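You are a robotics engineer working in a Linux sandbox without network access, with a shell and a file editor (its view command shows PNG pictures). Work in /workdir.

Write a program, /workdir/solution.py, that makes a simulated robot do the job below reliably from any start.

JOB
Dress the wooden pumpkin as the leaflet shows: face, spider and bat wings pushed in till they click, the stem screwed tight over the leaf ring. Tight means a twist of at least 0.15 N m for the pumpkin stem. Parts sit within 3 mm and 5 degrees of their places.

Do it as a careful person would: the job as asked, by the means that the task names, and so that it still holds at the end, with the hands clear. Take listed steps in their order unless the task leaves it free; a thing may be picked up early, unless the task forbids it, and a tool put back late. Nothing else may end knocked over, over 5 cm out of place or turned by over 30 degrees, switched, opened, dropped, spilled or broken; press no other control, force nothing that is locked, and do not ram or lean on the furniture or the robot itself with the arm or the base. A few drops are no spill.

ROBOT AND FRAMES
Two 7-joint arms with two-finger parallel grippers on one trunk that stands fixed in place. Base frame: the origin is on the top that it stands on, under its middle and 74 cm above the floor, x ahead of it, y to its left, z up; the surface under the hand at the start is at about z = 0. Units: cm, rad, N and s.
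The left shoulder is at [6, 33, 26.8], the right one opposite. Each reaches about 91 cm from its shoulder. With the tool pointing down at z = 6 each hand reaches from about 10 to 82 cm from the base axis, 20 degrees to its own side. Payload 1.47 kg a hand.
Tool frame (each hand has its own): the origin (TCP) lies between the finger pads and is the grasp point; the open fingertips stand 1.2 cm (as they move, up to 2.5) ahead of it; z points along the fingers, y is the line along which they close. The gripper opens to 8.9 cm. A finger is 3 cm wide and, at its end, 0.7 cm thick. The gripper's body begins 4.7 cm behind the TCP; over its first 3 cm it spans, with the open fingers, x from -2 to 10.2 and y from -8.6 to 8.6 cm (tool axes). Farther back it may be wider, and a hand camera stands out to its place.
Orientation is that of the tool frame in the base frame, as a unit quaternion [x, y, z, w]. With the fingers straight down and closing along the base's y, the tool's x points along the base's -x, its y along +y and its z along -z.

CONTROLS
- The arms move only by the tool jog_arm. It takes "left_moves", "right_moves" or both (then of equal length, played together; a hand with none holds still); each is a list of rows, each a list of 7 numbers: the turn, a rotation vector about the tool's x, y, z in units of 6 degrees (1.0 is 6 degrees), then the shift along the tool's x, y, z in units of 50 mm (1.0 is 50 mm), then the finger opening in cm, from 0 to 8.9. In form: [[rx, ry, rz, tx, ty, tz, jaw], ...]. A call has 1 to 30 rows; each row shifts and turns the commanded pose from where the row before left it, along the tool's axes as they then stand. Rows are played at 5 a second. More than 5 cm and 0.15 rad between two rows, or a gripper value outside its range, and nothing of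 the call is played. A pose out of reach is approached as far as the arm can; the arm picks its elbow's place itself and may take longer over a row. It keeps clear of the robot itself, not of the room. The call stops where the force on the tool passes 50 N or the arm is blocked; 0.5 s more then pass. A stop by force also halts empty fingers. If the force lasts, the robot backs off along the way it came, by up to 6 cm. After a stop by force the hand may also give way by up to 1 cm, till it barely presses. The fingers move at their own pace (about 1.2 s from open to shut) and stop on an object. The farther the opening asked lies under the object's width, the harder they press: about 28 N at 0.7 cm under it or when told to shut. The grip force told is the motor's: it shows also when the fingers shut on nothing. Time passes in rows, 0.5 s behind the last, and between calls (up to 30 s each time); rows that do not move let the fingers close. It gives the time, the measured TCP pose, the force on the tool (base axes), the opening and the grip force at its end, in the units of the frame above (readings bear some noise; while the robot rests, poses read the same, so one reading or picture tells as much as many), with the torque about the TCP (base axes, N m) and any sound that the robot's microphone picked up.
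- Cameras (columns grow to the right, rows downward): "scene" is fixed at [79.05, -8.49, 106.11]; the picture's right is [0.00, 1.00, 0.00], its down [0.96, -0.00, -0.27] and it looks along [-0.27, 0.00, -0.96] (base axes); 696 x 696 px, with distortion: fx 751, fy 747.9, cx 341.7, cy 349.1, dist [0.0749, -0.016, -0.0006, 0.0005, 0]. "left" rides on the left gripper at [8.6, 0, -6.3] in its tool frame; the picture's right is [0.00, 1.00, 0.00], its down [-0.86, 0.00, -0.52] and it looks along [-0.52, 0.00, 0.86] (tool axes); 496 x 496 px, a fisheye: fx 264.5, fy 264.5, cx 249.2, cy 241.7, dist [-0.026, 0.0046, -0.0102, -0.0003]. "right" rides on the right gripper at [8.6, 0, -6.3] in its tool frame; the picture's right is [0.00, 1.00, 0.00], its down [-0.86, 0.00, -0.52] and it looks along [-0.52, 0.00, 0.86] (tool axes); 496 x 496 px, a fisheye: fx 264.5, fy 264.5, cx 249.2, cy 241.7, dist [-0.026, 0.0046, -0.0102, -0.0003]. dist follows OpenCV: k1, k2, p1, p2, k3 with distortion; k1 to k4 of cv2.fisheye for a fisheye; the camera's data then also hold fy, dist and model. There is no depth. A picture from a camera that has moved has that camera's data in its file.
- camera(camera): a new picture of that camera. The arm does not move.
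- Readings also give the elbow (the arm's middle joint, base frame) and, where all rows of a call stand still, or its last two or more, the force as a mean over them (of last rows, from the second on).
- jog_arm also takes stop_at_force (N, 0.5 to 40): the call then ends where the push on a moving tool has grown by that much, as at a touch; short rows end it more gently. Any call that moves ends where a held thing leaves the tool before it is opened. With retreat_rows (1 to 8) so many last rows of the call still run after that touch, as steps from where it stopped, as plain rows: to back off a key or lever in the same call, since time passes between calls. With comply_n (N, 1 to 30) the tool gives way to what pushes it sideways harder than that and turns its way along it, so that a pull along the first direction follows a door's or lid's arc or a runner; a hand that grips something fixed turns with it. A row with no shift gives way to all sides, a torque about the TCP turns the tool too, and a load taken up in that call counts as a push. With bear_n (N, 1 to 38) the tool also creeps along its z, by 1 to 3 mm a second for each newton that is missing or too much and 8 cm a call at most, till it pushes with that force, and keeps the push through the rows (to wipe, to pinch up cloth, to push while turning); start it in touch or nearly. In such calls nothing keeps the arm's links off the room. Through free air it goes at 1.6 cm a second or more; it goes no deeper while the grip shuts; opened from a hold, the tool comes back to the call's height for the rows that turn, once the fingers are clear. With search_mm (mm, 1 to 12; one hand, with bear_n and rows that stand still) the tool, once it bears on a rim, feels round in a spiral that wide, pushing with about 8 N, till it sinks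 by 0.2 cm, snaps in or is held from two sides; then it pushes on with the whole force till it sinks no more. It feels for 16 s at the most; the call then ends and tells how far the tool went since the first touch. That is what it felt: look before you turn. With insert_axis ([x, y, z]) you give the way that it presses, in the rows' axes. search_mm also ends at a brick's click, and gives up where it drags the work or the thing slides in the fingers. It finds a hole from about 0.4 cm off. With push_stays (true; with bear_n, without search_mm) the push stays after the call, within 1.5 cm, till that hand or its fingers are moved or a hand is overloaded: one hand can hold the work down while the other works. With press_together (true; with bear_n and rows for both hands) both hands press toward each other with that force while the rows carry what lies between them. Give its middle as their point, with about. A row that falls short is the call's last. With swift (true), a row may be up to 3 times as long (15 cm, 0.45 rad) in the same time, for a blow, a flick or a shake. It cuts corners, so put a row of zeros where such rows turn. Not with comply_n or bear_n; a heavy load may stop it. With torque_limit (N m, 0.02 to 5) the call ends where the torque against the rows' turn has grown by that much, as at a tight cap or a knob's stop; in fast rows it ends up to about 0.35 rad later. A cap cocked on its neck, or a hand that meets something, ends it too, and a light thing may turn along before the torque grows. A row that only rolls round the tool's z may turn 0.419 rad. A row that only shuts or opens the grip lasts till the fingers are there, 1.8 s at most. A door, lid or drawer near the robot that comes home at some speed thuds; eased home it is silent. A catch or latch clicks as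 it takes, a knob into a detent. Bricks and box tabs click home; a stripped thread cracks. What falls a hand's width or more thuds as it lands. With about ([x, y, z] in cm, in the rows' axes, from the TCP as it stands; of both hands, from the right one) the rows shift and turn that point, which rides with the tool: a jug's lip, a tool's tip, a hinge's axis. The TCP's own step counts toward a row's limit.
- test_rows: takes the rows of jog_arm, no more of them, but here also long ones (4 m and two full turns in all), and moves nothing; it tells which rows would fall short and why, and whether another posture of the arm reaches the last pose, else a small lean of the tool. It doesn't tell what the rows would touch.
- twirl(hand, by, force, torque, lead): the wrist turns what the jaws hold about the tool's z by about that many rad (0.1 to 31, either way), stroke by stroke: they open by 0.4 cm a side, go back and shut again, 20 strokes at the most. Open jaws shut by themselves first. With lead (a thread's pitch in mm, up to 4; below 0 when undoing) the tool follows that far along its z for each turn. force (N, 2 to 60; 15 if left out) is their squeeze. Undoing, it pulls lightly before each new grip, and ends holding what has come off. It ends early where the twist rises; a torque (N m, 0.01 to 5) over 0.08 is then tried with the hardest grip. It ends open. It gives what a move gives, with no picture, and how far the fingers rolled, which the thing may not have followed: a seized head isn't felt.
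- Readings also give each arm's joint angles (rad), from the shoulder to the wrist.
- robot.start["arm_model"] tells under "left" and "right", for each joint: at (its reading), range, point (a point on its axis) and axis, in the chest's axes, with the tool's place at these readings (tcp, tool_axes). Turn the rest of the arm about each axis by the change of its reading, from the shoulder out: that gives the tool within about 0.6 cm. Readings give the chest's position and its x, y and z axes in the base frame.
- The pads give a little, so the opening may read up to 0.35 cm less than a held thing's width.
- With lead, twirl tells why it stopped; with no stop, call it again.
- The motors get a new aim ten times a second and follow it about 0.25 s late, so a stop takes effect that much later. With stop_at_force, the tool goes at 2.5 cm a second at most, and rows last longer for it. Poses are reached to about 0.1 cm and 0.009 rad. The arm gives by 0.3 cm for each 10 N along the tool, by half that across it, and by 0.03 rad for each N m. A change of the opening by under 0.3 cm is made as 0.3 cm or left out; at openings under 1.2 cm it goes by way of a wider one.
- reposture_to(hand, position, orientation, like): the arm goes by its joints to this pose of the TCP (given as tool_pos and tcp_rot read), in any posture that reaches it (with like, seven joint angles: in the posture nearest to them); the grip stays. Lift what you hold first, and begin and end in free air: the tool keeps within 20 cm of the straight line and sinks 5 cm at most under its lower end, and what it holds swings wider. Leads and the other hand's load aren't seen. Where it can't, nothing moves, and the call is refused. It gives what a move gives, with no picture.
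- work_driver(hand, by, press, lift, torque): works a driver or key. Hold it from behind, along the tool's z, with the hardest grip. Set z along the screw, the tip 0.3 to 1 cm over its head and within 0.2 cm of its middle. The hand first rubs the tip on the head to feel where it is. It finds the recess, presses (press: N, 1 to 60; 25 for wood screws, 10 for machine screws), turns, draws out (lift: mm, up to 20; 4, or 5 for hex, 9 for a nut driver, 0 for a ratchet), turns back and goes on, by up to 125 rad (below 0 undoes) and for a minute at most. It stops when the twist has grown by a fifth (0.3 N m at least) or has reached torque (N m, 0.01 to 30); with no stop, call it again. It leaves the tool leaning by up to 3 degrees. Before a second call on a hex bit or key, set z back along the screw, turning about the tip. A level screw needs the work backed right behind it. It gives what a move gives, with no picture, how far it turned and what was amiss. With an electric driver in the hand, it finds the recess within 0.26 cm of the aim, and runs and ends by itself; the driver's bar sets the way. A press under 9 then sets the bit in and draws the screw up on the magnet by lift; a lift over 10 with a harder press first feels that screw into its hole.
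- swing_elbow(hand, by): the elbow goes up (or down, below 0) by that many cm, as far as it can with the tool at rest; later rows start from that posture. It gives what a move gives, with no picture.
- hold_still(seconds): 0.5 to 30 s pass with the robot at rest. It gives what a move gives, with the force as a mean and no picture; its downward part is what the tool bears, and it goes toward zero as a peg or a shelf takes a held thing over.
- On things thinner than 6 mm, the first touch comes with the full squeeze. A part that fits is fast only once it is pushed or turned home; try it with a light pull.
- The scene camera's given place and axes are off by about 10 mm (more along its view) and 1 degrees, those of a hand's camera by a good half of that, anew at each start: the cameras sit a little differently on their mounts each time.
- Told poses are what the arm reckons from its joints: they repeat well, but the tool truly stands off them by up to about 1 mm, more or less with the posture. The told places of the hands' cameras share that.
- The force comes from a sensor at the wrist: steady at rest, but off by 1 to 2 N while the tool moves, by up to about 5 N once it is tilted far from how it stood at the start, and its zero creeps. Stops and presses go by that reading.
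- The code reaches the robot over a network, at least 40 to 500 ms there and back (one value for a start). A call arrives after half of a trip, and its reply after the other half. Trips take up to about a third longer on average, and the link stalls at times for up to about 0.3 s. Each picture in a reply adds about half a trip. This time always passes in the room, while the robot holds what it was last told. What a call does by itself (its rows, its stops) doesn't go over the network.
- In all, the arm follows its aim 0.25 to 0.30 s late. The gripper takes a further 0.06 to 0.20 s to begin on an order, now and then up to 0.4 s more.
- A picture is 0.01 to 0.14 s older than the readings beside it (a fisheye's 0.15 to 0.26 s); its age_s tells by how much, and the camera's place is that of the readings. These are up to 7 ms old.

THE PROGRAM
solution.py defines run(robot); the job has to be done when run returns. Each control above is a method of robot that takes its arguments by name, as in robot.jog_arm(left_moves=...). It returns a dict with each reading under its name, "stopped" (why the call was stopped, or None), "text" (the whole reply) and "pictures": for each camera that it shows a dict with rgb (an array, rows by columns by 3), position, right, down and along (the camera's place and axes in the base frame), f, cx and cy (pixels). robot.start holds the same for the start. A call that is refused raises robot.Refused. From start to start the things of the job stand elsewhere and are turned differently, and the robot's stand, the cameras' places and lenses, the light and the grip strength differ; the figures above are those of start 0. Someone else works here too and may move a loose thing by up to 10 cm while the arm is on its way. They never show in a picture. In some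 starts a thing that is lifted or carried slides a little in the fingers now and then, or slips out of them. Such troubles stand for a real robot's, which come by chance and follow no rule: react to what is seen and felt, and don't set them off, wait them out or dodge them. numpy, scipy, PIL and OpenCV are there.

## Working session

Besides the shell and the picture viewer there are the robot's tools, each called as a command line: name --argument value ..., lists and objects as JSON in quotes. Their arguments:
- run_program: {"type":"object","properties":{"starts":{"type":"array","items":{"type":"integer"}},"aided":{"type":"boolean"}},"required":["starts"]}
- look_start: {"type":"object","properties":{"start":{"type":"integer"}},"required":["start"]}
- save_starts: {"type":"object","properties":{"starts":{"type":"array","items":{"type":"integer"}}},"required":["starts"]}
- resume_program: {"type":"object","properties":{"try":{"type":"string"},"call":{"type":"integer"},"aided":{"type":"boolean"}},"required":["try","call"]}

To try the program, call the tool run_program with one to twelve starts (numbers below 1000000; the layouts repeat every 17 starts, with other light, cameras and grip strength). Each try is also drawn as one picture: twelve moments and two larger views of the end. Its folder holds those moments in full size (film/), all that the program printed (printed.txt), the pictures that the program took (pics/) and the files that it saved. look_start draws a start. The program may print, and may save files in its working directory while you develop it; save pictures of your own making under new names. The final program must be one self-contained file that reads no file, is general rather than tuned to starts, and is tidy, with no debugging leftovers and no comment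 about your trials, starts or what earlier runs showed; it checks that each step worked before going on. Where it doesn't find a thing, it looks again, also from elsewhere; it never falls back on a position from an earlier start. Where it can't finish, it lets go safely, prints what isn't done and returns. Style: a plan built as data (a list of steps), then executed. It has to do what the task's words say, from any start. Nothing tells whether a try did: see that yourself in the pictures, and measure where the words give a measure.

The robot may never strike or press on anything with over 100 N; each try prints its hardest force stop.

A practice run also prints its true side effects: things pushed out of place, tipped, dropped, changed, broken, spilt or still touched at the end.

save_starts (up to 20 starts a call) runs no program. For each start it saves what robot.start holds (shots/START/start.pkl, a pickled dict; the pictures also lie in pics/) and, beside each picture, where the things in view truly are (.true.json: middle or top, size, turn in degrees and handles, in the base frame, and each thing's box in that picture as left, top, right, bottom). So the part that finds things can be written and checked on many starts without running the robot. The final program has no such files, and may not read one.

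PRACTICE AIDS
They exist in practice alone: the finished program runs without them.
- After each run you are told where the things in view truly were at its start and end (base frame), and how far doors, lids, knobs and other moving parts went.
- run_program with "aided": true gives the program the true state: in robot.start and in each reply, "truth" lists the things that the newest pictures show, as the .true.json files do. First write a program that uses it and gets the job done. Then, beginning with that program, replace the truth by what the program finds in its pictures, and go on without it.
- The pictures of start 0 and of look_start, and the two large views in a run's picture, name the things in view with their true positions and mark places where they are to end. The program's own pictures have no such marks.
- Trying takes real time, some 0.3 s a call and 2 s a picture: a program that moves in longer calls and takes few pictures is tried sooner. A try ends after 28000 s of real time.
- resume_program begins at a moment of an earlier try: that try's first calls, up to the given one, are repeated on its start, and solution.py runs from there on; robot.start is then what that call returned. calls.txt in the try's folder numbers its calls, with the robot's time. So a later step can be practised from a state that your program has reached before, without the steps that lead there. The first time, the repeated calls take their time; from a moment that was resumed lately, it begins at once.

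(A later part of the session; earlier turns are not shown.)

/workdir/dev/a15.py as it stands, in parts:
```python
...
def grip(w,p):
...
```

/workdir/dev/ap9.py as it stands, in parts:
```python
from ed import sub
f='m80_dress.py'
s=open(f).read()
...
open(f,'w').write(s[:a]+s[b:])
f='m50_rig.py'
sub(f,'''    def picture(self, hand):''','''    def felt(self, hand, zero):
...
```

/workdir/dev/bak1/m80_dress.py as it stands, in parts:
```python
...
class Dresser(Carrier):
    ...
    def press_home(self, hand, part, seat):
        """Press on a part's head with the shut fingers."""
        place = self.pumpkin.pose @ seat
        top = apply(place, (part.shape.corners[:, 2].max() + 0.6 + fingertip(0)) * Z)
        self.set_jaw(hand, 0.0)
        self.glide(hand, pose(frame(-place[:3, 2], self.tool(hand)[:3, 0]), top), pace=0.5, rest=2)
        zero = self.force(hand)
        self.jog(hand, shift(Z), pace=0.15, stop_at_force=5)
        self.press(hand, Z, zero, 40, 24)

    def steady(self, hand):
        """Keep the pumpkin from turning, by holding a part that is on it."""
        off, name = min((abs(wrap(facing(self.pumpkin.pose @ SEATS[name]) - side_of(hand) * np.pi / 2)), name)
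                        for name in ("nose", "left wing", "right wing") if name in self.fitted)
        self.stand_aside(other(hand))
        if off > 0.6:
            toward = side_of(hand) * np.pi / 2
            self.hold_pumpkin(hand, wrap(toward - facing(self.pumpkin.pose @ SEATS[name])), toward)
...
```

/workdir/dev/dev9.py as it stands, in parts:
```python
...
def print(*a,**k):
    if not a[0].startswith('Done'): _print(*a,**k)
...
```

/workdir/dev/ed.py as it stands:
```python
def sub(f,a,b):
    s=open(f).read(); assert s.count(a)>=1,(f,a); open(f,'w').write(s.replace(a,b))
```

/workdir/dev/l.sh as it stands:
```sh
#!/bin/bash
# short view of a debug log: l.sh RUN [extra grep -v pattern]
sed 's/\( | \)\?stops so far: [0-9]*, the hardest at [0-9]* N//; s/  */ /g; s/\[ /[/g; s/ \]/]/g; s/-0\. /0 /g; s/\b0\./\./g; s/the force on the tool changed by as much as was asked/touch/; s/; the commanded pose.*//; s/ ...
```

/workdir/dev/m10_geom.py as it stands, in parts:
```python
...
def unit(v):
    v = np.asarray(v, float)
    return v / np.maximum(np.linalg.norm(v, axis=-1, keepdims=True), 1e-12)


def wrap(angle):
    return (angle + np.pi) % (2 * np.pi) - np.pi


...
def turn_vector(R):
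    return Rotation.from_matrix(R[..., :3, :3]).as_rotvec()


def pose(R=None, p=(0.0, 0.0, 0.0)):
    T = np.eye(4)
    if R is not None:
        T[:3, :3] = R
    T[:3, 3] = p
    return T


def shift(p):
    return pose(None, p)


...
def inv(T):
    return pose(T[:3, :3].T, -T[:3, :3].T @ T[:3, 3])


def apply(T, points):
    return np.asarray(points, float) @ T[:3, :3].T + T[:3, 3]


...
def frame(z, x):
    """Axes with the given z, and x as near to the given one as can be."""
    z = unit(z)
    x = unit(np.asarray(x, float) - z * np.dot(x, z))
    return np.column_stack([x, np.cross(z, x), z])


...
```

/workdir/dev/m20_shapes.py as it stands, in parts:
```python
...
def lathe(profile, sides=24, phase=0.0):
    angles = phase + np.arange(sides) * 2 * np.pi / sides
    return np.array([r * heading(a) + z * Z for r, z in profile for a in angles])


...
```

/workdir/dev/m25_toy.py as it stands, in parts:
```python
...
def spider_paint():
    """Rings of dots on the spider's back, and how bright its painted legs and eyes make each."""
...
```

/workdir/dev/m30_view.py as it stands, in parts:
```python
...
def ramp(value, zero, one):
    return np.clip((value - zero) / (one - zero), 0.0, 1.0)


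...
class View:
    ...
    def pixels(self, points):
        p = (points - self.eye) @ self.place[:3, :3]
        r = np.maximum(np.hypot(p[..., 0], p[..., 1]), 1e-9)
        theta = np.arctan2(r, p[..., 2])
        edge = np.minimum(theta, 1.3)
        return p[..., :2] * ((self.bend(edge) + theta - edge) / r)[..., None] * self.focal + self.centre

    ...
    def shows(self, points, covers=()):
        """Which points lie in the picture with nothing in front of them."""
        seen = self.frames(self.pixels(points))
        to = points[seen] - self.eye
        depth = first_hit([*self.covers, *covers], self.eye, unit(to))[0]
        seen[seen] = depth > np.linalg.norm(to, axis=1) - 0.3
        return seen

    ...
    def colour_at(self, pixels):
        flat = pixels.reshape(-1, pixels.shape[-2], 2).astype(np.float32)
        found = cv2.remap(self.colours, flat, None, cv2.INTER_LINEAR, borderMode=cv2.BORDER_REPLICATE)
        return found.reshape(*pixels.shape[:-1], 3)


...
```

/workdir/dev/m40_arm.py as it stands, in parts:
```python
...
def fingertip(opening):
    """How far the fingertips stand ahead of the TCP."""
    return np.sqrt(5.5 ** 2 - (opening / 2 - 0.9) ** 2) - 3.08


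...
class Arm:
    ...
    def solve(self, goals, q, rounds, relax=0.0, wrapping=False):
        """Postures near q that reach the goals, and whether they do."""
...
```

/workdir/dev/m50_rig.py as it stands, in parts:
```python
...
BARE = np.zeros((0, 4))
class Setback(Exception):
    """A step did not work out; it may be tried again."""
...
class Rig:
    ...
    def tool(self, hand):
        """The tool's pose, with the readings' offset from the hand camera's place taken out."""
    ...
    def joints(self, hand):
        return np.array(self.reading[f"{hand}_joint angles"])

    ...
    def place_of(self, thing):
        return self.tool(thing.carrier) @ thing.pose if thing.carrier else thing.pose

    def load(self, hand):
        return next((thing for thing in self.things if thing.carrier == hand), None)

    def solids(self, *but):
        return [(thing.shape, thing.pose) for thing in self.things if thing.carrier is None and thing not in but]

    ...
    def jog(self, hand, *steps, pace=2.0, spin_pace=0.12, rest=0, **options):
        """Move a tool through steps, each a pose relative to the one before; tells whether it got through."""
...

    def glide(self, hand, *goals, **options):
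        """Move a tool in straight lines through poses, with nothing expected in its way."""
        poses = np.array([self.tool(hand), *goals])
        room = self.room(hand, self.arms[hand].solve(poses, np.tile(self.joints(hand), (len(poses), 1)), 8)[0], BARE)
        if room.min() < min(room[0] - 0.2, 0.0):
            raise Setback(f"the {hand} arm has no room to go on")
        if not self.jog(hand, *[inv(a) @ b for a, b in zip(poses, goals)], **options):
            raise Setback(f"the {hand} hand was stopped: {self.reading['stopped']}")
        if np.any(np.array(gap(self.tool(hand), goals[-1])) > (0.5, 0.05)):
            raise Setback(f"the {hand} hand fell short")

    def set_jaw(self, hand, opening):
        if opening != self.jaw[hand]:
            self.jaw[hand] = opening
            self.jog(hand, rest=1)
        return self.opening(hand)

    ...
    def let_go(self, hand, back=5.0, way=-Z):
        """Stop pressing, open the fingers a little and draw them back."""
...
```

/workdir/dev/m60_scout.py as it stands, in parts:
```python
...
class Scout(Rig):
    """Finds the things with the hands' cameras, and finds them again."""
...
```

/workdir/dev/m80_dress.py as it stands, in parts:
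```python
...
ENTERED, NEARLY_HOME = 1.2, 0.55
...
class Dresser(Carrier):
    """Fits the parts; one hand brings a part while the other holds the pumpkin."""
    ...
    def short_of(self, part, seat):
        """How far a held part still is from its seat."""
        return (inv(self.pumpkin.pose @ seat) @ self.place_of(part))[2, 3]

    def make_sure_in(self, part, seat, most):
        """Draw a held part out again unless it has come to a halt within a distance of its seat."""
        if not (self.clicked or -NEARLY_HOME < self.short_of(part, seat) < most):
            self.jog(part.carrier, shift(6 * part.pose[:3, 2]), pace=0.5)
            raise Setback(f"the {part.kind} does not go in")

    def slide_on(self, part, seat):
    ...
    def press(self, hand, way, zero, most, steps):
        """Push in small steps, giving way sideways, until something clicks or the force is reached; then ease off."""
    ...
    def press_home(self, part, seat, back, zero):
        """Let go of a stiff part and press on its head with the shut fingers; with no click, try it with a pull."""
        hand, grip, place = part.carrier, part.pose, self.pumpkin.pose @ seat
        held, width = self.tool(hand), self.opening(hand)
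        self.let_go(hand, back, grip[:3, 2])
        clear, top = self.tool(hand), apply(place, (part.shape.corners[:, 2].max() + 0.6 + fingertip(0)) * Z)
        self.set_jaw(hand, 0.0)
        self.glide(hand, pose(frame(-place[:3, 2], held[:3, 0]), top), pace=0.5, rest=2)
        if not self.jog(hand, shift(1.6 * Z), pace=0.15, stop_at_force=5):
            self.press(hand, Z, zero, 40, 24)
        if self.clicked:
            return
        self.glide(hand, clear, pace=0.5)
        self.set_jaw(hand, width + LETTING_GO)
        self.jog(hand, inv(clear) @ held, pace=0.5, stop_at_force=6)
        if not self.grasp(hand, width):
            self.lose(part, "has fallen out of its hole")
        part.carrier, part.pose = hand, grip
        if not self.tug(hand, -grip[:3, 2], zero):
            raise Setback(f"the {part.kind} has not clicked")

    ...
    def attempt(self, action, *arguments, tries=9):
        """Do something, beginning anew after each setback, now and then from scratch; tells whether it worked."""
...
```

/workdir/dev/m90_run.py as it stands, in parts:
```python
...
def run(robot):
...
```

```bash
cd /workdir/dev; cat > ap10.py <<'E'
from ed import sub
sub('m50_rig.py','''    def glide(self, hand, *goals, **options):
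        """Move a tool in straight lines through poses, with nothing expected in its way."""
        poses = np.array([self.tool(hand), *goals])
        room = self.room(hand, self.arms[hand].solve(poses, np.tile(self.joints(hand), (len(poses), 1)), 8)[0], BARE)
        if room.min() < min(room[0] - 0.2, 0.0):
            raise Setback(f"the {hand} arm has no room to go on")
        if not self.jog(hand, *[inv(a) @ b for a, b in zip(poses, goals)], **options):
''','''    def can_glide(self, hand, *goals):
        """Whether an arm has room to bring its tool to poses close by."""
        poses = np.array([self.tool(hand), *goals])
        room = self.room(hand, self.arms[hand].solve(poses, np.tile(self.joints(hand), (len(poses), 1)), 8)[0], BARE)
        return room.min() >= min(room[0] - 0.2, 0.0)

    def glide(self, hand, *goals, **options):
        """Move a tool in straight lines through poses, with nothing expected in its way."""
        if not self.can_glide(hand, *goals):
            raise Setback(f"the {hand} arm has no room to go on")
        if not self.jog(hand, *[inv(a) @ b for a, b in zip([self.tool(hand), *goals], goals)], **options):
''')
sub('m80_dress.py','''    def make_sure_in(self, part, seat, most):
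        """Draw a held part out again unless it has come to a halt within a distance of its seat."""
        if not (self.clicked or -NEARLY_HOME < self.short_of(part, seat) < most):
            self.jog(part.carrier, shift(6 * part.pose[:3, 2]), pace=0.5)
            raise Setback(f"the {part.kind} does not go in")
''','''    def draw_out(self, part, why):
        """Give up on fitting a held part for now."""
        self.jog(part.carrier, shift(6 * part.pose[:3, 2]), pace=0.5)
        raise Setback(f"the {part.kind} {why}")

    def make_sure_in(self, part, seat, most):
        """Draw a held part out again unless it has come to a halt within a distance of its seat."""
        if not (self.clicked or -NEARLY_HOME < self.short_of(part, seat) < most):
            self.draw_out(part, "does not go in")
''')
sub('m80_dress.py','''        self.let_go(hand, back, grip[:3, 2])
        clear, top = self.tool(hand), apply(place, (part.shape.corners[:, 2].max() + 0.6 + fingertip(0)) * Z)
        self.set_jaw(hand, 0.0)
        self.glide(hand, pose(frame(-place[:3, 2], held[:3, 0]), top), pace=0.5, rest=2)
        if not self.jog(hand, shift(1.6 * Z), pace=0.15, stop_at_force=5):
            self.press(hand, Z, zero, 40, 24)
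        if self.clicked:
            return
        self.glide(hand, clear, pace=0.5)
''','''        top = apply(place, (part.shape.corners[:, 2].max() + 0.6 + fingertip(0)) * Z)
        pressing = pose(frame(-place[:3, 2], held[:3, 0]), top)
        if not self.can_glide(hand, pressing):
            self.draw_out(part, "cannot be pressed home from this side")
        self.let_go(hand, back, grip[:3, 2])
        clear = self.tool(hand)
        self.set_jaw(hand, 0.0)
        self.jog(hand, inv(clear) @ pressing, pace=0.5, rest=2)
        if not self.jog(hand, shift(1.6 * Z), pace=0.15, stop_at_force=5):
            self.press(hand, Z, zero, 40, 24)
        if self.clicked:
            return
        self.jog(hand, inv(self.tool(hand)) @ clear, pace=0.5)
''')
E
python ap10.py; cat a82.py a83.py; cat t2.py
```

```text
from t2 import *
D=pickle.load(open('spider.pkl','rb')); rows=[]
prof=np.array([(1.28,0),(1.28, 0.2), (1.28, 0.7), (1.26, 1.05), (1.19, 1.3), (1.06, 1.5), (0.93, 1.66), (0.75, 1.78),(.4,1.9)])
s_=np.r_[0,np.cumsum(np.linalg.norm(np.diff(prof,axis=0),axis=1))]; u=np.linspace(0,s_[-1],48); pr=np.c_[np.interp(u,s_,prof[:,0]),np.interp(u,s_,prof[:,1])]
dots=lathe(pr,180).reshape(48,180,3); A=0;W=1e-6
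for s in (48,49,37):
    vs,things,lines=D[f'025_start{s}']
    for v in vs: v.covers=[(gripper(w),T) for w,T in v.covers]
    t=[t for t in vs[0].truth if 'spider' in t['name']][0]
    T=refit('spider',upright(*t['centre'][:2],np.radians(t['yaw']),2.22),vs[:4],[]).pose; T=upright(*T[:2,3],np.radians(t['yaw']),T[2,3]); a=0;w=1e-6
    for v in vs[:4]:
        pts,nr=apply(T,dots),unit(dots-np.minimum(dots[...,2:],.8)*Z)@T[:3,:3].T
        k=ramp((unit(v.eye-pts)*nr).sum(2),.25,.9)**2*v.shows(pts); a=a+k*v.colour_at(v.pixels(pts)).mean(-1); w=w+k
    rows.append(a/w); A=A+a; W=W+w
M=A/W; rows.append(M)
im=cv2.resize((np.clip(np.vstack(rows)/np.percentile(M,99.5),0,1)**.6*255).astype(np.uint8),None,fx=5,fy=3,interpolation=cv2.INTER_NEAREST); cv2.imwrite('/workdir/v/a.png',im)
for r in (10,16,22,28,34,40):
    m=(A[r-2:r+3].sum(0)/W[r-2:r+3].sum(0)); print(pr[r],[int(2*i) for i in signal.find_peaks(m,prominence=.08)[0]],m.max().round(2),np.median(m).round(2))
from t2 import *
D=pickle.load(open('spider.pkl','rb'))
rings = [(1.28, 0.2), (1.28, 0.5),(1.28, 0.8), (1.26, 1.05), (1.19, 1.3), (1.06, 1.5), (0.93, 1.66), (0.75, 1.78)]
dots = lathe(rings, 180).reshape(len(rings), 180, 3)
around = np.arctan2(dots[..., 1], np.abs(dots[..., 0]))
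legs = (np.abs(np.abs(np.abs(around)-.6)-.3)*np.hypot(dots[...,0],dots[...,1])<.1) & (dots[..., 2] > 0.3)
eyes = np.min([np.linalg.norm(dots - (x, -0.87, 1.67), axis=2) for x in (-0.3, 0.3)], axis=0) < 0.23
def curve(T,view,hp,lg,ew):
    paint=np.maximum(0.5*legs,ew*eyes)
    f=lambda a: ndimage.gaussian_filter1d(a,1,mode='wrap')-(ndimage.gaussian_filter1d(a,hp,mode='wrap') if hp else 0)
    turned = np.array([np.roll(f(paint), k, axis=1) for k in range(180)])
    points, normals = apply(T, dots), unit(dots - np.minimum(dots[..., 2:], 0.8) * Z) @ T[:3, :3].T
    weight = ramp((unit(view.eye - points) * normals).sum(2), 0.2, 0.5) * view.shows(points) + 1e-9
    c=view.colour_at(view.pixels(points)).mean(-1); c=np.log(c+.05) if lg else c
    a, b = (v - (v * weight).sum((-2, -1), keepdims=True) / weight.sum() for v in (turned, f(c)))
    return (weight * a * b).sum((1, 2)) / np.sqrt((weight * a * a).sum((1, 2)) * (weight * b * b).sum() + 1e-9)*weight.sum()/400
if __name__=='__main__':
  for run,(vs,things,lines) in D.items():
    for v in vs: v.covers=[(gripper(w),T) for w,T in v.covers]
    c=lambda v:[t for t in v.truth if 'spider' in t['name']][0]['centre']
    vs=[v for v in vs[:4] if np.allclose(c(v),c(vs[0]),atol=.15)]
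    if len(vs)<2: continue
    boards=[T for k,T,_ in things if k=='board']; cov=[(SHAPES['board'],T) for T in boards]
    T=identify(np.array(c(vs[0])),{'spider'},vs[:2],cov,boards)[0].pose
    T=refit('spider',T,vs,cov,.15).pose; out=[]
    for cfg in ((0,0,1),(8,0,1),(8,1,.7),(15,1,.7)):
        a=sum(curve(T,v,*cfg) for v in vs); pk=np.flatnonzero(a==ndimage.maximum_filter1d(a,15,mode='wrap')); pk=pk[np.argsort(-a[pk])][:2]
        out.append(' '.join('%4d:%.2f'%(np.degrees(wrap(i*np.pi/90)),a[i]) for i in pk))
    print(run[-2:],len(vs),' | '.join(out))
from t1 import *
def pics(run):
    """pictures of a dev run by call number"""
    S=pickle.load(open(f'/workdir/runs/{run}/states.pkl','rb')); M=S[max(S)]['mount']
    out={};last=None;n=min(k for k in S if True) if False else 0
    L=log_of(run)
    n0=int(open(f'/workdir/runs/{run}/dbg.txt').readline().split(']')[0][1:]); n=n0
    for name,k,r,t in L:
        if name not in('start','refused'): n+=1
        if name=='camera':
            c=k['camera']
            if c=='scene': out[n]=r; continue
            v=View(r['pictures'][c],M[c]); v.cam=c; v.truth=r.get('truth') or []; v.last=last; v.n=n; v.opening=last[c+'_grip_width']
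            v.covers=[(gripper(last[h+'_grip_width']),v.tool if h==c else toolT(last,h)) for h in HANDS]
            out[n]=v
        elif 'left_tool_pos' in r: last=r
    return out,S
def crop(v,point,radius=4,size=320,gamma=.7):
    point=np.asarray(point,float); c=v.pixels(point); half=radius/np.linalg.norm(point-v.eye)*v.focal[0]
    k=size/2/half; A=np.array([[k,0,size/2-k*c[0]],[0,k,size/2-k*c[1]]])
    im=cv2.warpAffine((255*(v.rgb/255.)**gamma).astype(np.uint8),A,(size,size),flags=cv2.INTER_CUBIC)
    cv2.putText(im,f'{v.n} {v.cam}',(3,14),0,.5,(0,255,255),1); return im
def tcp_of(v,hand): return np.array(v.last[hand+'_tool_pos'])
def calls(run,a,b,keys=('grip_width','grasp_force')):
    n=int(open(f'/workdir/runs/{run}/dbg.txt').readline().split(']')[0][1:])
    for name,k,r,t in log_of(run):
        if name not in('start','refused'): n+=1
        if a<=n<=b and 'left_tool_pos' in r:
            print(n,name[:9],k.get('hand') or [x[0] for x in k if x.endswith('moves')],'t%.0f'%r['clock'],*[[r[h+'_'+x] for h in HANDS] for x in keys],(r['stopped'] or '')[:60])
def true_pumpkin(v):
    p=[t for t in v.truth if t['name']=='wooden pumpkin']
    return upright(*p[0]['centre'][:2],np.radians(p[0]['yaw']),p[0]['centre'][2]-7.1)@shift((0,-.1,0)) if p else None
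def fitted_at(S,n): return S[max(k for k in S if k<n)]['fitted']
def stem_trace(run,a=0):
    n=int(open(f'/workdir/runs/{run}/dbg.txt').readline().split(']')[0][1:]); last=None; out=[]
    for name,k,r,t in log_of(run):
        if name not in('start','refused'): n+=1
        tr={t['name']:t for t in r.get('truth') or []}
        if n>=a and name=='camera' and 'wooden pumpkin' in tr and 'pumpkin stem' in tr:
            p,s=tr['wooden pumpkin'],tr['pumpkin stem']; cur=((s['yaw']-p['yaw'])%360,p['yaw'],s['centre'][2])
            if cur!=last and 14<cur[2]<16 and np.hypot(*np.subtract(p['centre'],s['centre'])[:2])<.5: out.append('%d: rel %d (p %d, z %.1f)'%(n,*cur))
            last=cur
    print(run,' | '.join(out))
def one(run,a,b,h):
    """one hand's calls"""
    n=int(open(f'/workdir/runs/{run}/dbg.txt').readline().split(']')[0][1:])
    for name,k,r,t in log_of(run):
        if name not in('start','refused'): n+=1
        if a<=n<=b and 'left_tool_pos' in r and (k.get('hand')==h or h+'_moves' in k):
            m=np.array(k.get(h+'_moves',[[0]*7])); T=toolT(r,h)
            print(n,name[:3],(m[:,:6].sum(0)*(6,6,6,5,5,5)).round(1).tolist() if m.any() else '',{x:k[x] for x in k if x in('bear_n','stop_at_force','search_mm')} or '',r[h+'_tool_pos'],'yaw %d'%np.degrees(yaw_of(T)),'F',r[h+'_contact_force'],'M',r[h+'_moment'],r[h+'_grip_width'],r[h+'_grasp_force'],(r['stopped'] or '')[:30])
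```

```bash
cd /workdir; tail -qn1 runs/025_start*/printed.txt; ls -la runs/025_start34/log.pkl; df -h . | tail -1; for s in 34 47 50; do W=150 dev/l.sh 025_start$s 'follow\|ways\|pumpkin' | sed -n '/===== 7/,/===== 8/p' | grep "identify\|pick\|load\|in spider"; echo; done
```

```text
real 3263 s, in calls 2871 s, pictures 203
real 3859 s, in calls 3443 s, pictures 211
real 3366 s, in calls 2999 s, pictures 181
real 4178 s, in calls 3804 s, pictures 186
real 2669 s, in calls 2349 s, pictures 184
real 4276 s, in calls 3863 s, pictures 218
real 1645 s, in calls 1205 s, pictures 129
real 2932 s, in calls 2580 s, pictures 175
real 2869 s, in calls 2489 s, pictures 188
real 2804 s, in calls 2448 s, pictures 161
real 3196 s, in calls 2836 s, pictures 172
real 3684 s, in calls 3323 s, pictures 181
-rw-r--r-- 1 agent agent 155387292 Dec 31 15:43 runs/025_start34/log.pkl
/dev/vda        252G  8.2G   73G  11% /
[421] ===== 7 push_in spider t 873 real 2014
[428] identify spider spider 2.94/.73 89 spider .82/.49 103 spider .10/.39 123 spider .02/.36 155 spider .02/.36 124
[428] pick right 5.20 5.00 fit False pass True .98 2.38 [.87 -.5 .] lean 6 ERR [.01 .04 -.1] tilt 90/90 yaw 154/65
[437] load spider .65 66.02 True [-.08 -.03 .01] ERR [.08 -.01 -.09] tilt 90/90 yaw 154/-23
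[443] load spider .75 116.18 True [-.02 .05 .01] ERR [.12 .1 -.18] tilt 67/68 yaw 125/-134
[446] load spider .74 154.54 False [.02 .08 4.95] ERR [.12 .07 -.2] tilt 72/68 yaw 131/-134
[452] load spider .65 282.92 True [-.18 -.1 -.02] ERR [.03 .11 .03] tilt 72/68 yaw 130/-134
[454] load spider .51 168.79 True [.01 -.01 -.02] ERR [.03 .1 .11] tilt 71/68 yaw 130/-134
[464] load spider .75 37.43 False [.01 -.02 -2.52] ERR [.05 .06 .19] tilt 40/36 yaw 152/-58
[467] load spider .73 256.74 True [-.04 .03 .03] ERR [-.03 .05 .12] tilt 38/34 yaw 152/-59
[470] load spider .68 215.02 True [-.02 .04 .02] ERR [.03 .07 .12] tilt 38/34 yaw 152/-60
[479] in spider True ERR [-.12 0 .01] tilt 38/38 yaw 152/-56

[398] ===== 7 push_in spider t 710 real 1754
[405] identify spider spider .90/.47 89 spider .00/.28 103 spider .00/.23 0 spider .00/.28 89 spider .00/.23 123
[405] pick right 12.00 11.83 fit False pass False 2.58 3.98 [-1. . .] lean 5 ERR [-.06 -.04 -.02] tilt 90/90 yaw 149/58
[419] identify spider spider 1.06/.48 89 spider .42/.41 103 spider .00/.29 0 spider .00/.35 123 spider .00/.29 90
[419] pick right 12.02 11.64 fit False pass False 2.58 3.98 [.87 -.5 .] lean 4 ERR [-.14 -.09 -.04] tilt 90/90 yaw 146/58
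[428] load spider .69 272.30 True [-.01 -.02 .05] ERR [-.15 -.12 .] tilt 90/90 yaw 147/147
[434] load spider .72 362.46 True [-.14 .02 -.07] ERR [-.25 -.06 .1] tilt 113/113 yaw 13/-132
[437] load spider .72 360.27 True [-.02 .02 .02] ERR [-.25 -.07 .07] tilt 113/113 yaw 16/-132
[443] load spider .44 227.33 True [.04 .07 -.] ERR [-.11 -.2 .01] tilt 113/113 yaw 15/-132
[446] load spider .47 84.18 True [.03 -.01 .] ERR [-.1 -.09 -.01] tilt 113/113 yaw 15/-132
[451] load spider .58 146.80 True [.01 -.02 .01] ERR [-.13 -.07 .11] tilt 90/90 yaw 0/-179
[454] load spider .57 199.39 True [. 0 -.] ERR [-.13 -.07 .11] tilt 90/90 yaw 0/-179
[460] load spider .81 268.48 False [-.16 -.28 -2.34] ERR [-.1 -.35 -.02] tilt 87/90 yaw -2/-179
[462] load spider .72 170.78 True [0 -.01 -.03] ERR [-.11 -.37 -.01] tilt 87/90 yaw -3/-179
[475] load spider .79 166.58 True [.01 .01 -.03] ERR [-.24 -.18 .07] tilt 39/41 yaw -29/124
[478] load spider .84 337.02 True [-.05 .05 -.] ERR [-.25 -.1 .1] tilt 38/40 yaw -32/121
[481] load spider .81 324.81 True [-.05 .05 -.01] ERR [-.18 -.13 -.04] tilt 38/40 yaw -31/121
[486] in spider True ERR [-.14 -.18 -.05] tilt 38/38 yaw -31/120

[426] ===== 7 push_in spider t 940 real 2243
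[432] identify spider spider 1.76/.62 90 spider .53/.47 104 spider .11/.39 123 spider .02/.36 89 spider .00/.29 104
[432] pick left 15.34 14.90 fit False pass False 3.50 4.90 [-.97 -.26 .] lean 13 ERR [-.07 .07 -.] tilt 90/90 yaw -24/-108
[442] load spider .58 257.26 True [.03 .01 .] ERR [.06 .18 -.14] tilt 90/90 yaw -26/-110
[452] identify spider spider 1.64/.66 89 spider .87/.55 103 spider .07/.39 0 spider .06/.38 123 spider .05/.44 155
[452] pick left 4.96 4.94 fit False pass True .98 2.38 [.87 -.5 .] lean 5 ERR [.04 .13 -.03] tilt 90/90 yaw 37/37
[461] load spider .49 204.22 True [.03 .07 .02] ERR [.03 .06 -.14] tilt 90/90 yaw 37/33
[467] load spider .50 255.78 True [.04 -.06 .03] ERR [.15 .16 -.08] tilt 67/68 yaw -21/113
[470] load spider .57 247.04 False [.05 -.06 3.87] ERR [.17 .13 -.05] tilt 63/68 yaw -26/113
[476] load spider .73 213.71 True [.01 -.02 -.] ERR [.03 .04 -.07] tilt 64/68 yaw -26/112
[478] load spider .70 136.86 True [.03 -.03 .] ERR [. -.01 -.08] tilt 64/68 yaw -26/112
[491] load spider .39 18.19 True [.04 .03 .] ERR [-.08 .07 -.04] tilt 39/41 yaw 0/155
[494] load spider .54 222.56 True [-.01 -.07 -.] ERR [-.01 .04 -.01] tilt 38/41 yaw 0/154
[497] load spider .46 240.84 True [0 -.01 .02] ERR [-.05 .07 -.02] tilt 38/40 yaw -1/153
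[506] in spider True ERR [-.05 .01 -.05] tilt 38/38 yaw -1/151
```

```bash
cd /workdir/dev; cat > a84.py <<'E'
import sys,glob,pickle,time,traceback,os
os.environ['OMP_NUM_THREADS']='1'
for f in sorted(glob.glob('bak3/m[0-9]*.py')): exec(open(f).read())
run_=sys.argv[1]
L=pickle.load(open(f'/workdir/runs/{run_}/log.pkl','rb'))
class Done(BaseException): pass
class R:
    class Refused(Exception): pass
    start=L[0][2]; i=0
    def __getattr__(s,name):
        def f(**k):
            R.i+=1; n,kk,r,_=L[R.i]
            if n=='refused': raise s.Refused('x')
            if n!=name: print('desync',R.i,n,name); raise Done
            return r
        return f
def dbg(*a): pass
def true_of(*a): return ''
def p6(T): return np.r_[T[:3,3],np.degrees(turn_vector(T))]
time.sleep=lambda s:0
OUT=[]
def sample(T,v,covers):
    rings = [(1.28, 0.2), (1.28, 0.7), (1.26, 1.05), (1.19, 1.3), (1.06, 1.5), (0.93, 1.66), (0.75, 1.78)]
    dots = lathe(rings, 180).reshape(len(rings), 180, 3)
    points, normals = apply(T, dots), unit(dots - np.minimum(dots[..., 2:], 0.8) * Z) @ T[:3, :3].T
    return dict(facing=(unit(v.eye - points) * normals).sum(2),shows=v.shows(points,covers),colour=v.colour_at(v.pixels(points)),far=np.linalg.norm(v.eye-T[:3,3]))
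_cl=Scout.check_load
def cl(self,part,views):
    ok=_cl(self,part,views)
    if part.kind=='spider' and ok: OUT.append(('load',R.i,self.place_of(part),[sample(self.place_of(part),v,self.solids()) for v in views],L[R.i][2].get('truth')))
    return ok
Scout.check_load=cl
_fo=Scout.follow
def fo(self,part,hand,views):
    _fo(self,part,hand,views)
    if part.kind=='spider': OUT.append(('follow',R.i,part.pose,[sample(part.pose,v,self.solids(part)) for v in views],L[R.i][2].get('truth')))
Scout.follow=fo
_re=Dresser.record
def re(self,name,part):
    if name=='spider': raise Done
    _re(self,name,part)
Dresser.record=re
Dresser.attempt.__kwdefaults__['tries']=5
t=time.time()
try: run(R())
except Done: pass
print(run_,R.i,len(OUT),time.time()-t)
pickle.dump(OUT,open(f'/tmp/sp_{run_}.pkl','wb'))
E
for r in ../runs/025_start*; do echo $(basename $r) $(W=150 ./l.sh $(basename $r) | sed -n '/===== 7/,/===== 8/p' | grep -m1 "identify spider" | cut -c1-60); done
(for s in 34 47 41; do python a84.py 025_start$s; done > /tmp/a.log 2>&1 &) ; (for s in 50 36 40; do python a84.py 025_start$s; done > /tmp/b.log 2>&1 &) ; sleep 420; grep -v "^Done" /tmp/a.log /tmp/b.log
```

```text
025_start34 [428] identify spider spider 2.94/.73 89 spider .82/.49 103
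025_start36 [372] identify spider spider 2.55/.66 90 spider .90/.50 103
025_start37 [484] identify spider spider 4.07/.78 0 spider .26/.46 90 sp
025_start40 [431] identify spider spider 2.62/.77 89 spider .85/.57 103
025_start41 [438] identify spider spider 3.09/.73 89 spider .74/.50 103
025_start42 [450] identify spider spider 2.06/.63 89 spider 1.10/.52 104
025_start45
025_start46 [419] identify spider spider 2.66/.66 89 spider .24/.41 103
025_start47 [405] identify spider spider .90/.47 89 spider .00/.28 103 s
025_start48 [412] identify spider spider 4.90/.82 0 spider .20/.45 104 s
025_start49 [438] identify spider spider 3.59/.75 0 spider .22/.43 90 sp
025_start50 [432] identify spider spider 1.76/.62 90 spider .53/.47 104
/tmp/a.log:Setback: the right arm finds no free way.
/tmp/a.log:Setback: the right arm finds no free way.
/tmp/a.log:025_start34 487 10 120.4634964466095
/tmp/a.log:Setback: the eye has slid in the fingers.
/tmp/a.log:Setback: the spider has moved.
/tmp/a.log:025_start47 485 15 123.93991494178772
/tmp/a.log:025_start41 515 14 107.80327367782593
/tmp/b.log:025_start50 505 13 131.9531786441803
/tmp/b.log:Setback: the spider has moved.
/tmp/b.log:Setback: the spider is not where it was.
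/tmp/b.log:Setback: the pumpkin has not turned as it should.
/tmp/b.log:025_start36 525 14 163.34175872802734
/tmp/b.log:Setback: the mouth has slid in the fingers.
/tmp/b.log:025_start40 506 13 112.56520771980286
```

```bash
cd /workdir/dev; (for s in 42; do python a84.py 025_start$s; done > /tmp/a.log 2>&1 &) ; python a84.py 025_start46 | tail -1; cat > a85.py <<'E'
import sys,glob,pickle
for f in sorted(glob.glob('m[0-9]*.py'))[:6]: exec(open(f).read())
dots,paint=spider_paint()
turned = np.array([np.roll(paint, k, axis=1) for k in range(180)])
def curve(s):
    weight=ramp(s['facing'],.3,.6)*s['shows']+1e-9
    a,b=(v-(v*weight).sum((-2,-1),keepdims=True)/weight.sum() for v in (turned,s['colour'].mean(-1)))
    return (weight*a*b).sum((1,2))/np.sqrt((weight*a*a).sum((1,2))*(weight*b*b).sum()+1e-9), weight.sum()/s['far']**2
def peaks(a,n=2):
    pk=np.flatnonzero(a==ndimage.maximum_filter1d(a,15,mode='wrap')); pk=pk[np.argsort(-a[pk])][:n]
    return ' '.join('%4d:%.2f'%(np.degrees(wrap(i*np.pi/90)),a[i]) for i in pk)
for f in sorted(glob.glob('/tmp/sp_*.pkl')):
    print(f); acc=0;tot=0
    for kind,i,T,ss,tr in pickle.load(open(f,'rb')):
        cs=[curve(s) for s in ss]; a=sum(c*w for c,w in cs); w=sum(w for c,w in cs)
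        if kind=='follow': acc=0;tot=0
        acc=acc+a; tot+=w
        print('  ',kind,i,'w %.1f'%w,peaks(a/w),'  ACC',peaks(acc/tot,3))
E
sleep 20; python a85.py
```

```text
025_start46 474 10 115.56156611442566
/tmp/sp_025_start34.pkl
   follow 440 w 3.3    0:0.64  144:0.62   ACC    0:0.64  144:0.62  -36:0.54
   follow 442 w 3.8   -1:0.65  142:0.63   ACC   -1:0.65  142:0.63  -38:0.56
   load 446 w 0.2 -144:0.54   36:0.54   ACC   -1:0.63  142:0.62  -38:0.55
   load 452 w 1.8  104:0.26  140:0.26   ACC  142:0.50  106:0.43    0:0.41
   load 455 w 2.5  136:0.19   98:0.19   ACC  142:0.38  106:0.33    0:0.31
   load 461 w 3.3 -145:0.18  106:0.15   ACC  142:0.30  106:0.28  -38:0.18
   load 463 w 3.0 -145:0.20  106:0.16   ACC  142:0.27  106:0.26 -145:0.15
   load 473 w 3.0 -108:0.36 -144:0.22   ACC  142:0.26  106:0.24 -145:0.16
   load 476 w 4.1  144:0.28 -105:0.23   ACC  142:0.25  106:0.22 -144:0.15
   load 479 w 4.0  144:0.31 -144:0.22   ACC  142:0.26  108:0.22 -144:0.17
/tmp/sp_025_start36.pkl
   follow 420 w 4.5    0:0.73 -144:0.63   ACC    0:0.73 -144:0.63  -36:0.58
   follow 422 w 7.6    0:0.72 -142:0.60   ACC    0:0.72 -142:0.60  -36:0.60
   load 426 w 4.5    0:0.73  -36:0.51   ACC    0:0.72  -36:0.57 -142:0.54
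   load 432 w 6.2    0:0.64   40:0.41   ACC    0:0.70  -36:0.49 -142:0.44
   load 435 w 4.4    0:0.56  -36:0.30   ACC    0:0.67  -36:0.45 -142:0.38
   load 441 w 3.5    0:0.67  -38:0.25   ACC    0:0.67  -36:0.42   38:0.34
   load 443 w 3.5    0:0.54  -45:0.18   ACC    0:0.65  -36:0.39   38:0.31
   load 457 w 3.5    0:0.80  -38:0.33   ACC    0:0.67  -36:0.38   38:0.30
   follow 496 w 5.0    0:0.73   36:0.34   ACC    0:0.73   36:0.34  -36:0.27
   follow 498 w 7.6   -1:0.76   36:0.34   ACC   -1:0.76   36:0.34  -38:0.27
   load 502 w 3.4    0:0.78  -39:0.33   ACC    0:0.77   36:0.31  -38:0.29
   load 512 w 3.4    0:0.62  -39:0.37   ACC    0:0.73  -38:0.31   36:0.24
   load 515 w 5.2    0:0.53  -38:0.26   ACC    0:0.68  -38:0.29   36:0.22
   load 518 w 5.2    0:0.49  -39:0.25   ACC    0:0.64  -38:0.28   34:0.20
/tmp/sp_025_start40.pkl
   follow 437 w 2.9    2:0.57  -36:0.45   ACC    2:0.57  -36:0.45 -180:0.35
   follow 439 w 4.5   -1:0.55  -38:0.46   ACC   -1:0.55  -38:0.46  178:0.41
   load 443 w 1.9 -105:0.43 -144:0.37   ACC    0:0.48  178:0.38  -38:0.35
   follow 456 w 4.1    2:0.68   38:0.46   ACC    2:0.68   38:0.46  -34:0.40
   follow 458 w 6.5    2:0.68   40:0.45   ACC    2:0.68   40:0.45  -32:0.43
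   load 462 w 3.3    0:0.68   38:0.42   ACC    2:0.67   40:0.44  -34:0.42
   load 467 w 4.5  -27:0.39   -1:0.34   ACC    2:0.56  -34:0.40   38:0.38
   load 470 w 5.1    2:0.33  -32:0.32   ACC    2:0.50  -34:0.38   38:0.34
   load 476 w 3.6    0:0.50  -36:0.27   ACC    0:0.49  -34:0.36   36:0.30
   load 478 w 2.3    0:0.49 -122:0.24   ACC    0:0.49  -34:0.34   36:0.27
   load 495 w 2.3    0:0.56  -36:0.22   ACC    0:0.50  -34:0.33   36:0.26
   load 498 w 4.4    0:0.39  -38:0.20   ACC    0:0.48  -34:0.30   36:0.23
   load 501 w 4.3    0:0.40  -38:0.20   ACC    0:0.47  -34:0.28   36:0.20
/tmp/sp_025_start41.pkl
   follow 443 w 3.8   -1:0.71  -38:0.60   ACC   -1:0.71  -38:0.60   34:0.50
   follow 445 w 6.1   -1:0.70   34:0.49   ACC   -1:0.70   34:0.49  -38:0.44
   load 449 w 2.7    0:0.47   38:0.35   ACC   -1:0.62   36:0.43  -36:0.37
   load 459 w 2.8    0:0.52  124:0.39   ACC   -1:0.60   36:0.40  -36:0.37
   load 462 w 2.9    0:0.50  124:0.39   ACC   -1:0.58   36:0.38  -36:0.36
   load 468 w 2.3    0:0.81  -73:0.51   ACC   -1:0.60   36:0.39  -36:0.38
   load 470 w 0.4 -180:0.86    0:0.86   ACC    0:0.61  -36:0.39   36:0.39
   load 476 w 1.9  -32:0.38    4:0.32   ACC    0:0.57  -36:0.38   36:0.35
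   load 479 w 2.6  -34:0.36    4:0.34   ACC    0:0.54  -36:0.38   36:0.32
   load 485 w 3.0    2:0.24  108:0.07   ACC    0:0.50  -36:0.34   36:0.28
   load 487 w 2.8    0:0.23  108:0.05   ACC    0:0.48  -36:0.31   36:0.25
   load 502 w 2.8    0:0.62  108:0.30   ACC    0:0.49  -36:0.31   36:0.25
   load 505 w 4.3    0:0.47  -36:0.27   ACC    0:0.49  -36:0.30   36:0.23
   load 508 w 4.5    0:0.63  -38:0.39   ACC    0:0.50  -36:0.31   36:0.23
/tmp/sp_025_start46.pkl
   follow 424 w 4.7    2:0.72 -142:0.53   ACC    2:0.72 -142:0.53  -34:0.52
   follow 426 w 7.5    2:0.74 -142:0.55   ACC    2:0.74 -142:0.55  -34:0.54
   load 430 w 4.0    0:0.73 -142:0.52   ACC    2:0.73 -142:0.54  -34:0.49
   load 435 w 5.5   42:0.30 -104:0.29   ACC    2:0.58 -142:0.44 -105:0.40
   load 438 w 5.7    0:0.40  -72:0.28   ACC    2:0.54 -142:0.38 -105:0.36
   load 444 w 4.0    0:0.36 -108:0.22   ACC    2:0.50 -105:0.34 -142:0.31
   load 446 w 3.0    0:0.45  -36:0.22   ACC    0:0.49 -105:0.32  -34:0.30
   load 461 w 3.1    0:0.57  -36:0.35   ACC    0:0.50  -34:0.30 -105:0.28
   load 464 w 3.1    0:0.56  -36:0.34   ACC    0:0.50  -34:0.30 -105:0.25
   load 467 w 3.2    0:0.59  -36:0.38   ACC    0:0.51  -36:0.31  -72:0.23
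/tmp/sp_025_start47.pkl
   follow 408 w 5.0    0:0.54 -144:0.45   ACC    0:0.54 -144:0.45 -105:0.40
   follow 422 w 3.5    0:0.68  144:0.64   ACC    0:0.68  144:0.64  -36:0.57
   follow 424 w 4.5    0:0.72  144:0.68   ACC    0:0.72  144:0.68  -36:0.63
   load 428 w 1.0  178:0.73  142:0.73   ACC    0:0.72  144:0.69  -36:0.65
   load 434 w 1.1    0:0.58  -36:0.58   ACC    0:0.69  144:0.67  -36:0.63
   load 437 w 1.3    0:0.55 -180:0.55   ACC    0:0.67  144:0.65  -36:0.62
   load 443 w 1.3 -180:0.73    0:0.73   ACC    0:0.68  144:0.66  -36:0.63
   load 446 w 0.4   36:0.73 -144:0.73   ACC    0:0.68  144:0.66  -36:0.64
   load 451 w 2.0  109:0.35  148:0.34   ACC  144:0.60    0:0.59  -36:0.55
   load 454 w 2.9  108:0.54  144:0.38   ACC  144:0.56    0:0.54  108:0.53
   load 460 w 3.4    0:0.61  108:0.49   ACC    0:0.55  108:0.52  144:0.51
   load 462 w 3.3    0:0.62  108:0.50   ACC    0:0.56  108:0.52  144:0.48
   load 475 w 3.3  144:0.59    0:0.56   ACC    0:0.56  108:0.52  144:0.49
   load 478 w 4.8    0:0.42  108:0.36   ACC    0:0.54  108:0.50  144:0.47
   load 481 w 4.9    0:0.37  144:0.36   ACC    0:0.52  108:0.47  144:0.46
/tmp/sp_025_start50.pkl
   follow 436 w 3.4    6:0.51 -174:0.49   ACC    6:0.51 -174:0.49  -29:0.46
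   follow 438 w 5.4    2:0.52 -178:0.52   ACC    2:0.52 -178:0.52  -34:0.50
   load 442 w 2.7    0:0.74 -180:0.68   ACC    2:0.59 -180:0.57  -36:0.55
   follow 455 w 4.4   -1:0.63  140:0.62   ACC   -1:0.63  140:0.62   34:0.51
   follow 457 w 7.3    2:0.61  144:0.52   ACC    2:0.61  144:0.52   38:0.47
   load 461 w 4.1  142:0.69    0:0.64   ACC    0:0.60  144:0.58   38:0.48
   load 467 w 5.7  142:0.66  106:0.45   ACC  144:0.60    0:0.55  106:0.44
   load 470 w 5.6  144:0.65  108:0.44   ACC  144:0.61    0:0.46  108:0.44
   load 476 w 3.2  148:0.35  113:0.24   ACC  144:0.56    0:0.41  108:0.39
   load 478 w 3.0  148:0.38  113:0.24   ACC  144:0.53    0:0.38  108:0.36
   load 491 w 3.0  150:0.47   24:0.35   ACC  144:0.50    0:0.37  108:0.33
   load 494 w 4.5   24:0.39  148:0.30   ACC  145:0.47    0:0.35  108:0.29
   load 497 w 4.4   26:0.33  148:0.29   ACC  145:0.45    0:0.33  108:0.26
```

```bash
cd /workdir/dev; cat > a86.py <<'E'
exec(open('a85.py').read().split("for f in sorted(glob.glob('/tmp")[0])
rows=[]
def corr(m,w):
    a,b=(v-(v*w).sum((-2,-1),keepdims=True)/w.sum() for v in (turned,m))
    return (w*a*b).sum((1,2))/np.sqrt((w*a*a).sum((1,2))*(w*b*b).sum()+1e-9)
for f in sorted(glob.glob('/tmp/sp_*.pkl')):
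    print(f); out=[]
    for kind,i,T,ss,tr in pickle.load(open(f,'rb')):
        if kind=='follow': acc=0;tot=1e-9
        for s in ss:
            w=ramp(s['facing'],.3,.6)*s['shows']
            if w.sum()<20: continue
            c=s['colour'].mean(-1); c=np.clip(c/np.median(c[w>0]),.5,4)
            w=w*100/s['far']**2
            acc=acc+w*c; tot=tot+w
        out.append('%d %s'%(i,peaks(corr(acc/tot,tot/(tot+.5)))))
    print(' | '.join(out))
    rows+= [np.where(tot>.05,acc/tot,0),np.zeros((1,180))]
rows.append(1+2*paint)
im=cv2.resize((np.clip(np.vstack(rows)/3,0,1)*255).astype(np.uint8),None,fx=6,fy=8,interpolation=cv2.INTER_NEAREST); cv2.imwrite('/workdir/v/a.png',im)
E
python a86.py
```

```text
/tmp/sp_025_start34.pkl
440    0:0.68  144:0.57 | 442   -1:0.69  142:0.57 | 446   -1:0.69  142:0.57 | 452  140:0.40  104:0.35 | 455  140:0.31  104:0.29 | 461  106:0.29  142:0.26 | 463  106:0.26  142:0.22 | 473  106:0.27  142:0.24 | 476  142:0.27  106:0.24 | 479  142:0.29  106:0.22
/tmp/sp_025_start36.pkl
420    0:0.74 -144:0.61 | 422    0:0.73  -36:0.58 | 426    0:0.77  -36:0.56 | 432    0:0.73  -36:0.41 | 435    0:0.73  -36:0.38 | 441    0:0.78  -36:0.37 | 443    0:0.76  -36:0.34 | 457    0:0.77  -36:0.35 | 496    0:0.80   36:0.36 | 498   -1:0.81   36:0.37 | 502    0:0.82   34:0.37 | 512    0:0.79   34:0.35 | 515    0:0.68   36:0.31 | 518    0:0.62   34:0.28
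/tmp/sp_025_start40.pkl
437    2:0.70  -38:0.47 | 439    0:0.67  -38:0.48 | 443    0:0.62  -38:0.38 | 456    2:0.73   40:0.46 | 458    2:0.70   40:0.45 | 462    2:0.69  -34:0.46 | 467    2:0.66  -34:0.41 | 470    2:0.62  -34:0.39 | 476    0:0.62  -34:0.37 | 478    0:0.61  -34:0.34 | 495    0:0.61  -34:0.33 | 498    0:0.61  -36:0.32 | 501    0:0.60  -36:0.32
/tmp/sp_025_start41.pkl
443   -1:0.77  -38:0.59 | 445    0:0.74   36:0.49 | 449    0:0.72   36:0.47 | 459    0:0.69  -36:0.44 | 462    0:0.66  -36:0.42 | 468    0:0.70  -36:0.43 | 470    0:0.70  -36:0.44 | 476    0:0.66   38:0.41 | 479    0:0.63  -36:0.40 | 485    0:0.65   36:0.38 | 487    0:0.63   36:0.37 | 502    0:0.66   36:0.37 | 505    0:0.67   36:0.37 | 508    0:0.67   36:0.37
/tmp/sp_025_start42.pkl
453   -1:0.77  178:0.56 | 455   -1:0.76  178:0.51 | 459    0:0.75 -180:0.47 | 472   -1:0.75  178:0.68 | 474    0:0.75 -180:0.70 | 478    0:0.75 -180:0.70 | 513    4:0.88 -176:0.88 | 515    4:0.90 -176:0.90 | 519    2:0.89 -178:0.89 | 525    2:0.26  -36:0.25 | 528    0:0.23  -38:0.21 | 534    2:0.26  -34:0.15 | 536    2:0.27  -34:0.13 | 546    2:0.33  -36:0.15 | 549    2:0.35  -36:0.16 | 552    0:0.41  -36:0.20 | 569    0:0.43  -36:0.23 | 577    0:0.44  -36:0.24 | 587    0:0.45  -36:0.24 | 590    0:0.45  -36:0.25 | 593    0:0.46  -36:0.26
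/tmp/sp_025_start46.pkl
424    2:0.75  -34:0.48 | 426    2:0.77 -142:0.49 | 430    2:0.76   38:0.50 | 435    2:0.50   40:0.39 | 438    2:0.46   40:0.36 | 444    0:0.50 -105:0.33 | 446    0:0.52 -105:0.29 | 461    0:0.54   38:0.27 | 464    0:0.56   38:0.27 | 467    0:0.56  -36:0.27
/tmp/sp_025_start47.pkl
408    0:0.52 -144:0.48 | 422    0:0.73  144:0.62 | 424    0:0.75  144:0.63 | 428    0:0.75  144:0.62 | 434    0:0.74  144:0.63 | 437    0:0.72  144:0.63 | 443    0:0.72  144:0.64 | 446    0:0.71  144:0.64 | 451  144:0.54  108:0.50 | 454  108:0.51  144:0.50 | 460  108:0.56  144:0.53 | 462  108:0.56  144:0.53 | 475  144:0.59  108:0.57 | 478  144:0.61  108:0.55 | 481  144:0.63  108:0.54
/tmp/sp_025_start50.pkl
436 -174:0.59    6:0.59 | 438    2:0.61 -178:0.57 | 442    2:0.69  -36:0.57 | 455  140:0.65   -1:0.64 | 457    2:0.62  144:0.53 | 461  144:0.65    0:0.58 | 467  144:0.69 -178:0.42 | 470  144:0.73 -178:0.42 | 476  144:0.68 -178:0.39 | 478  144:0.64 -178:0.37 | 491  145:0.62 -178:0.35 | 494  145:0.56 -178:0.31 | 497  145:0.51    2:0.29
```

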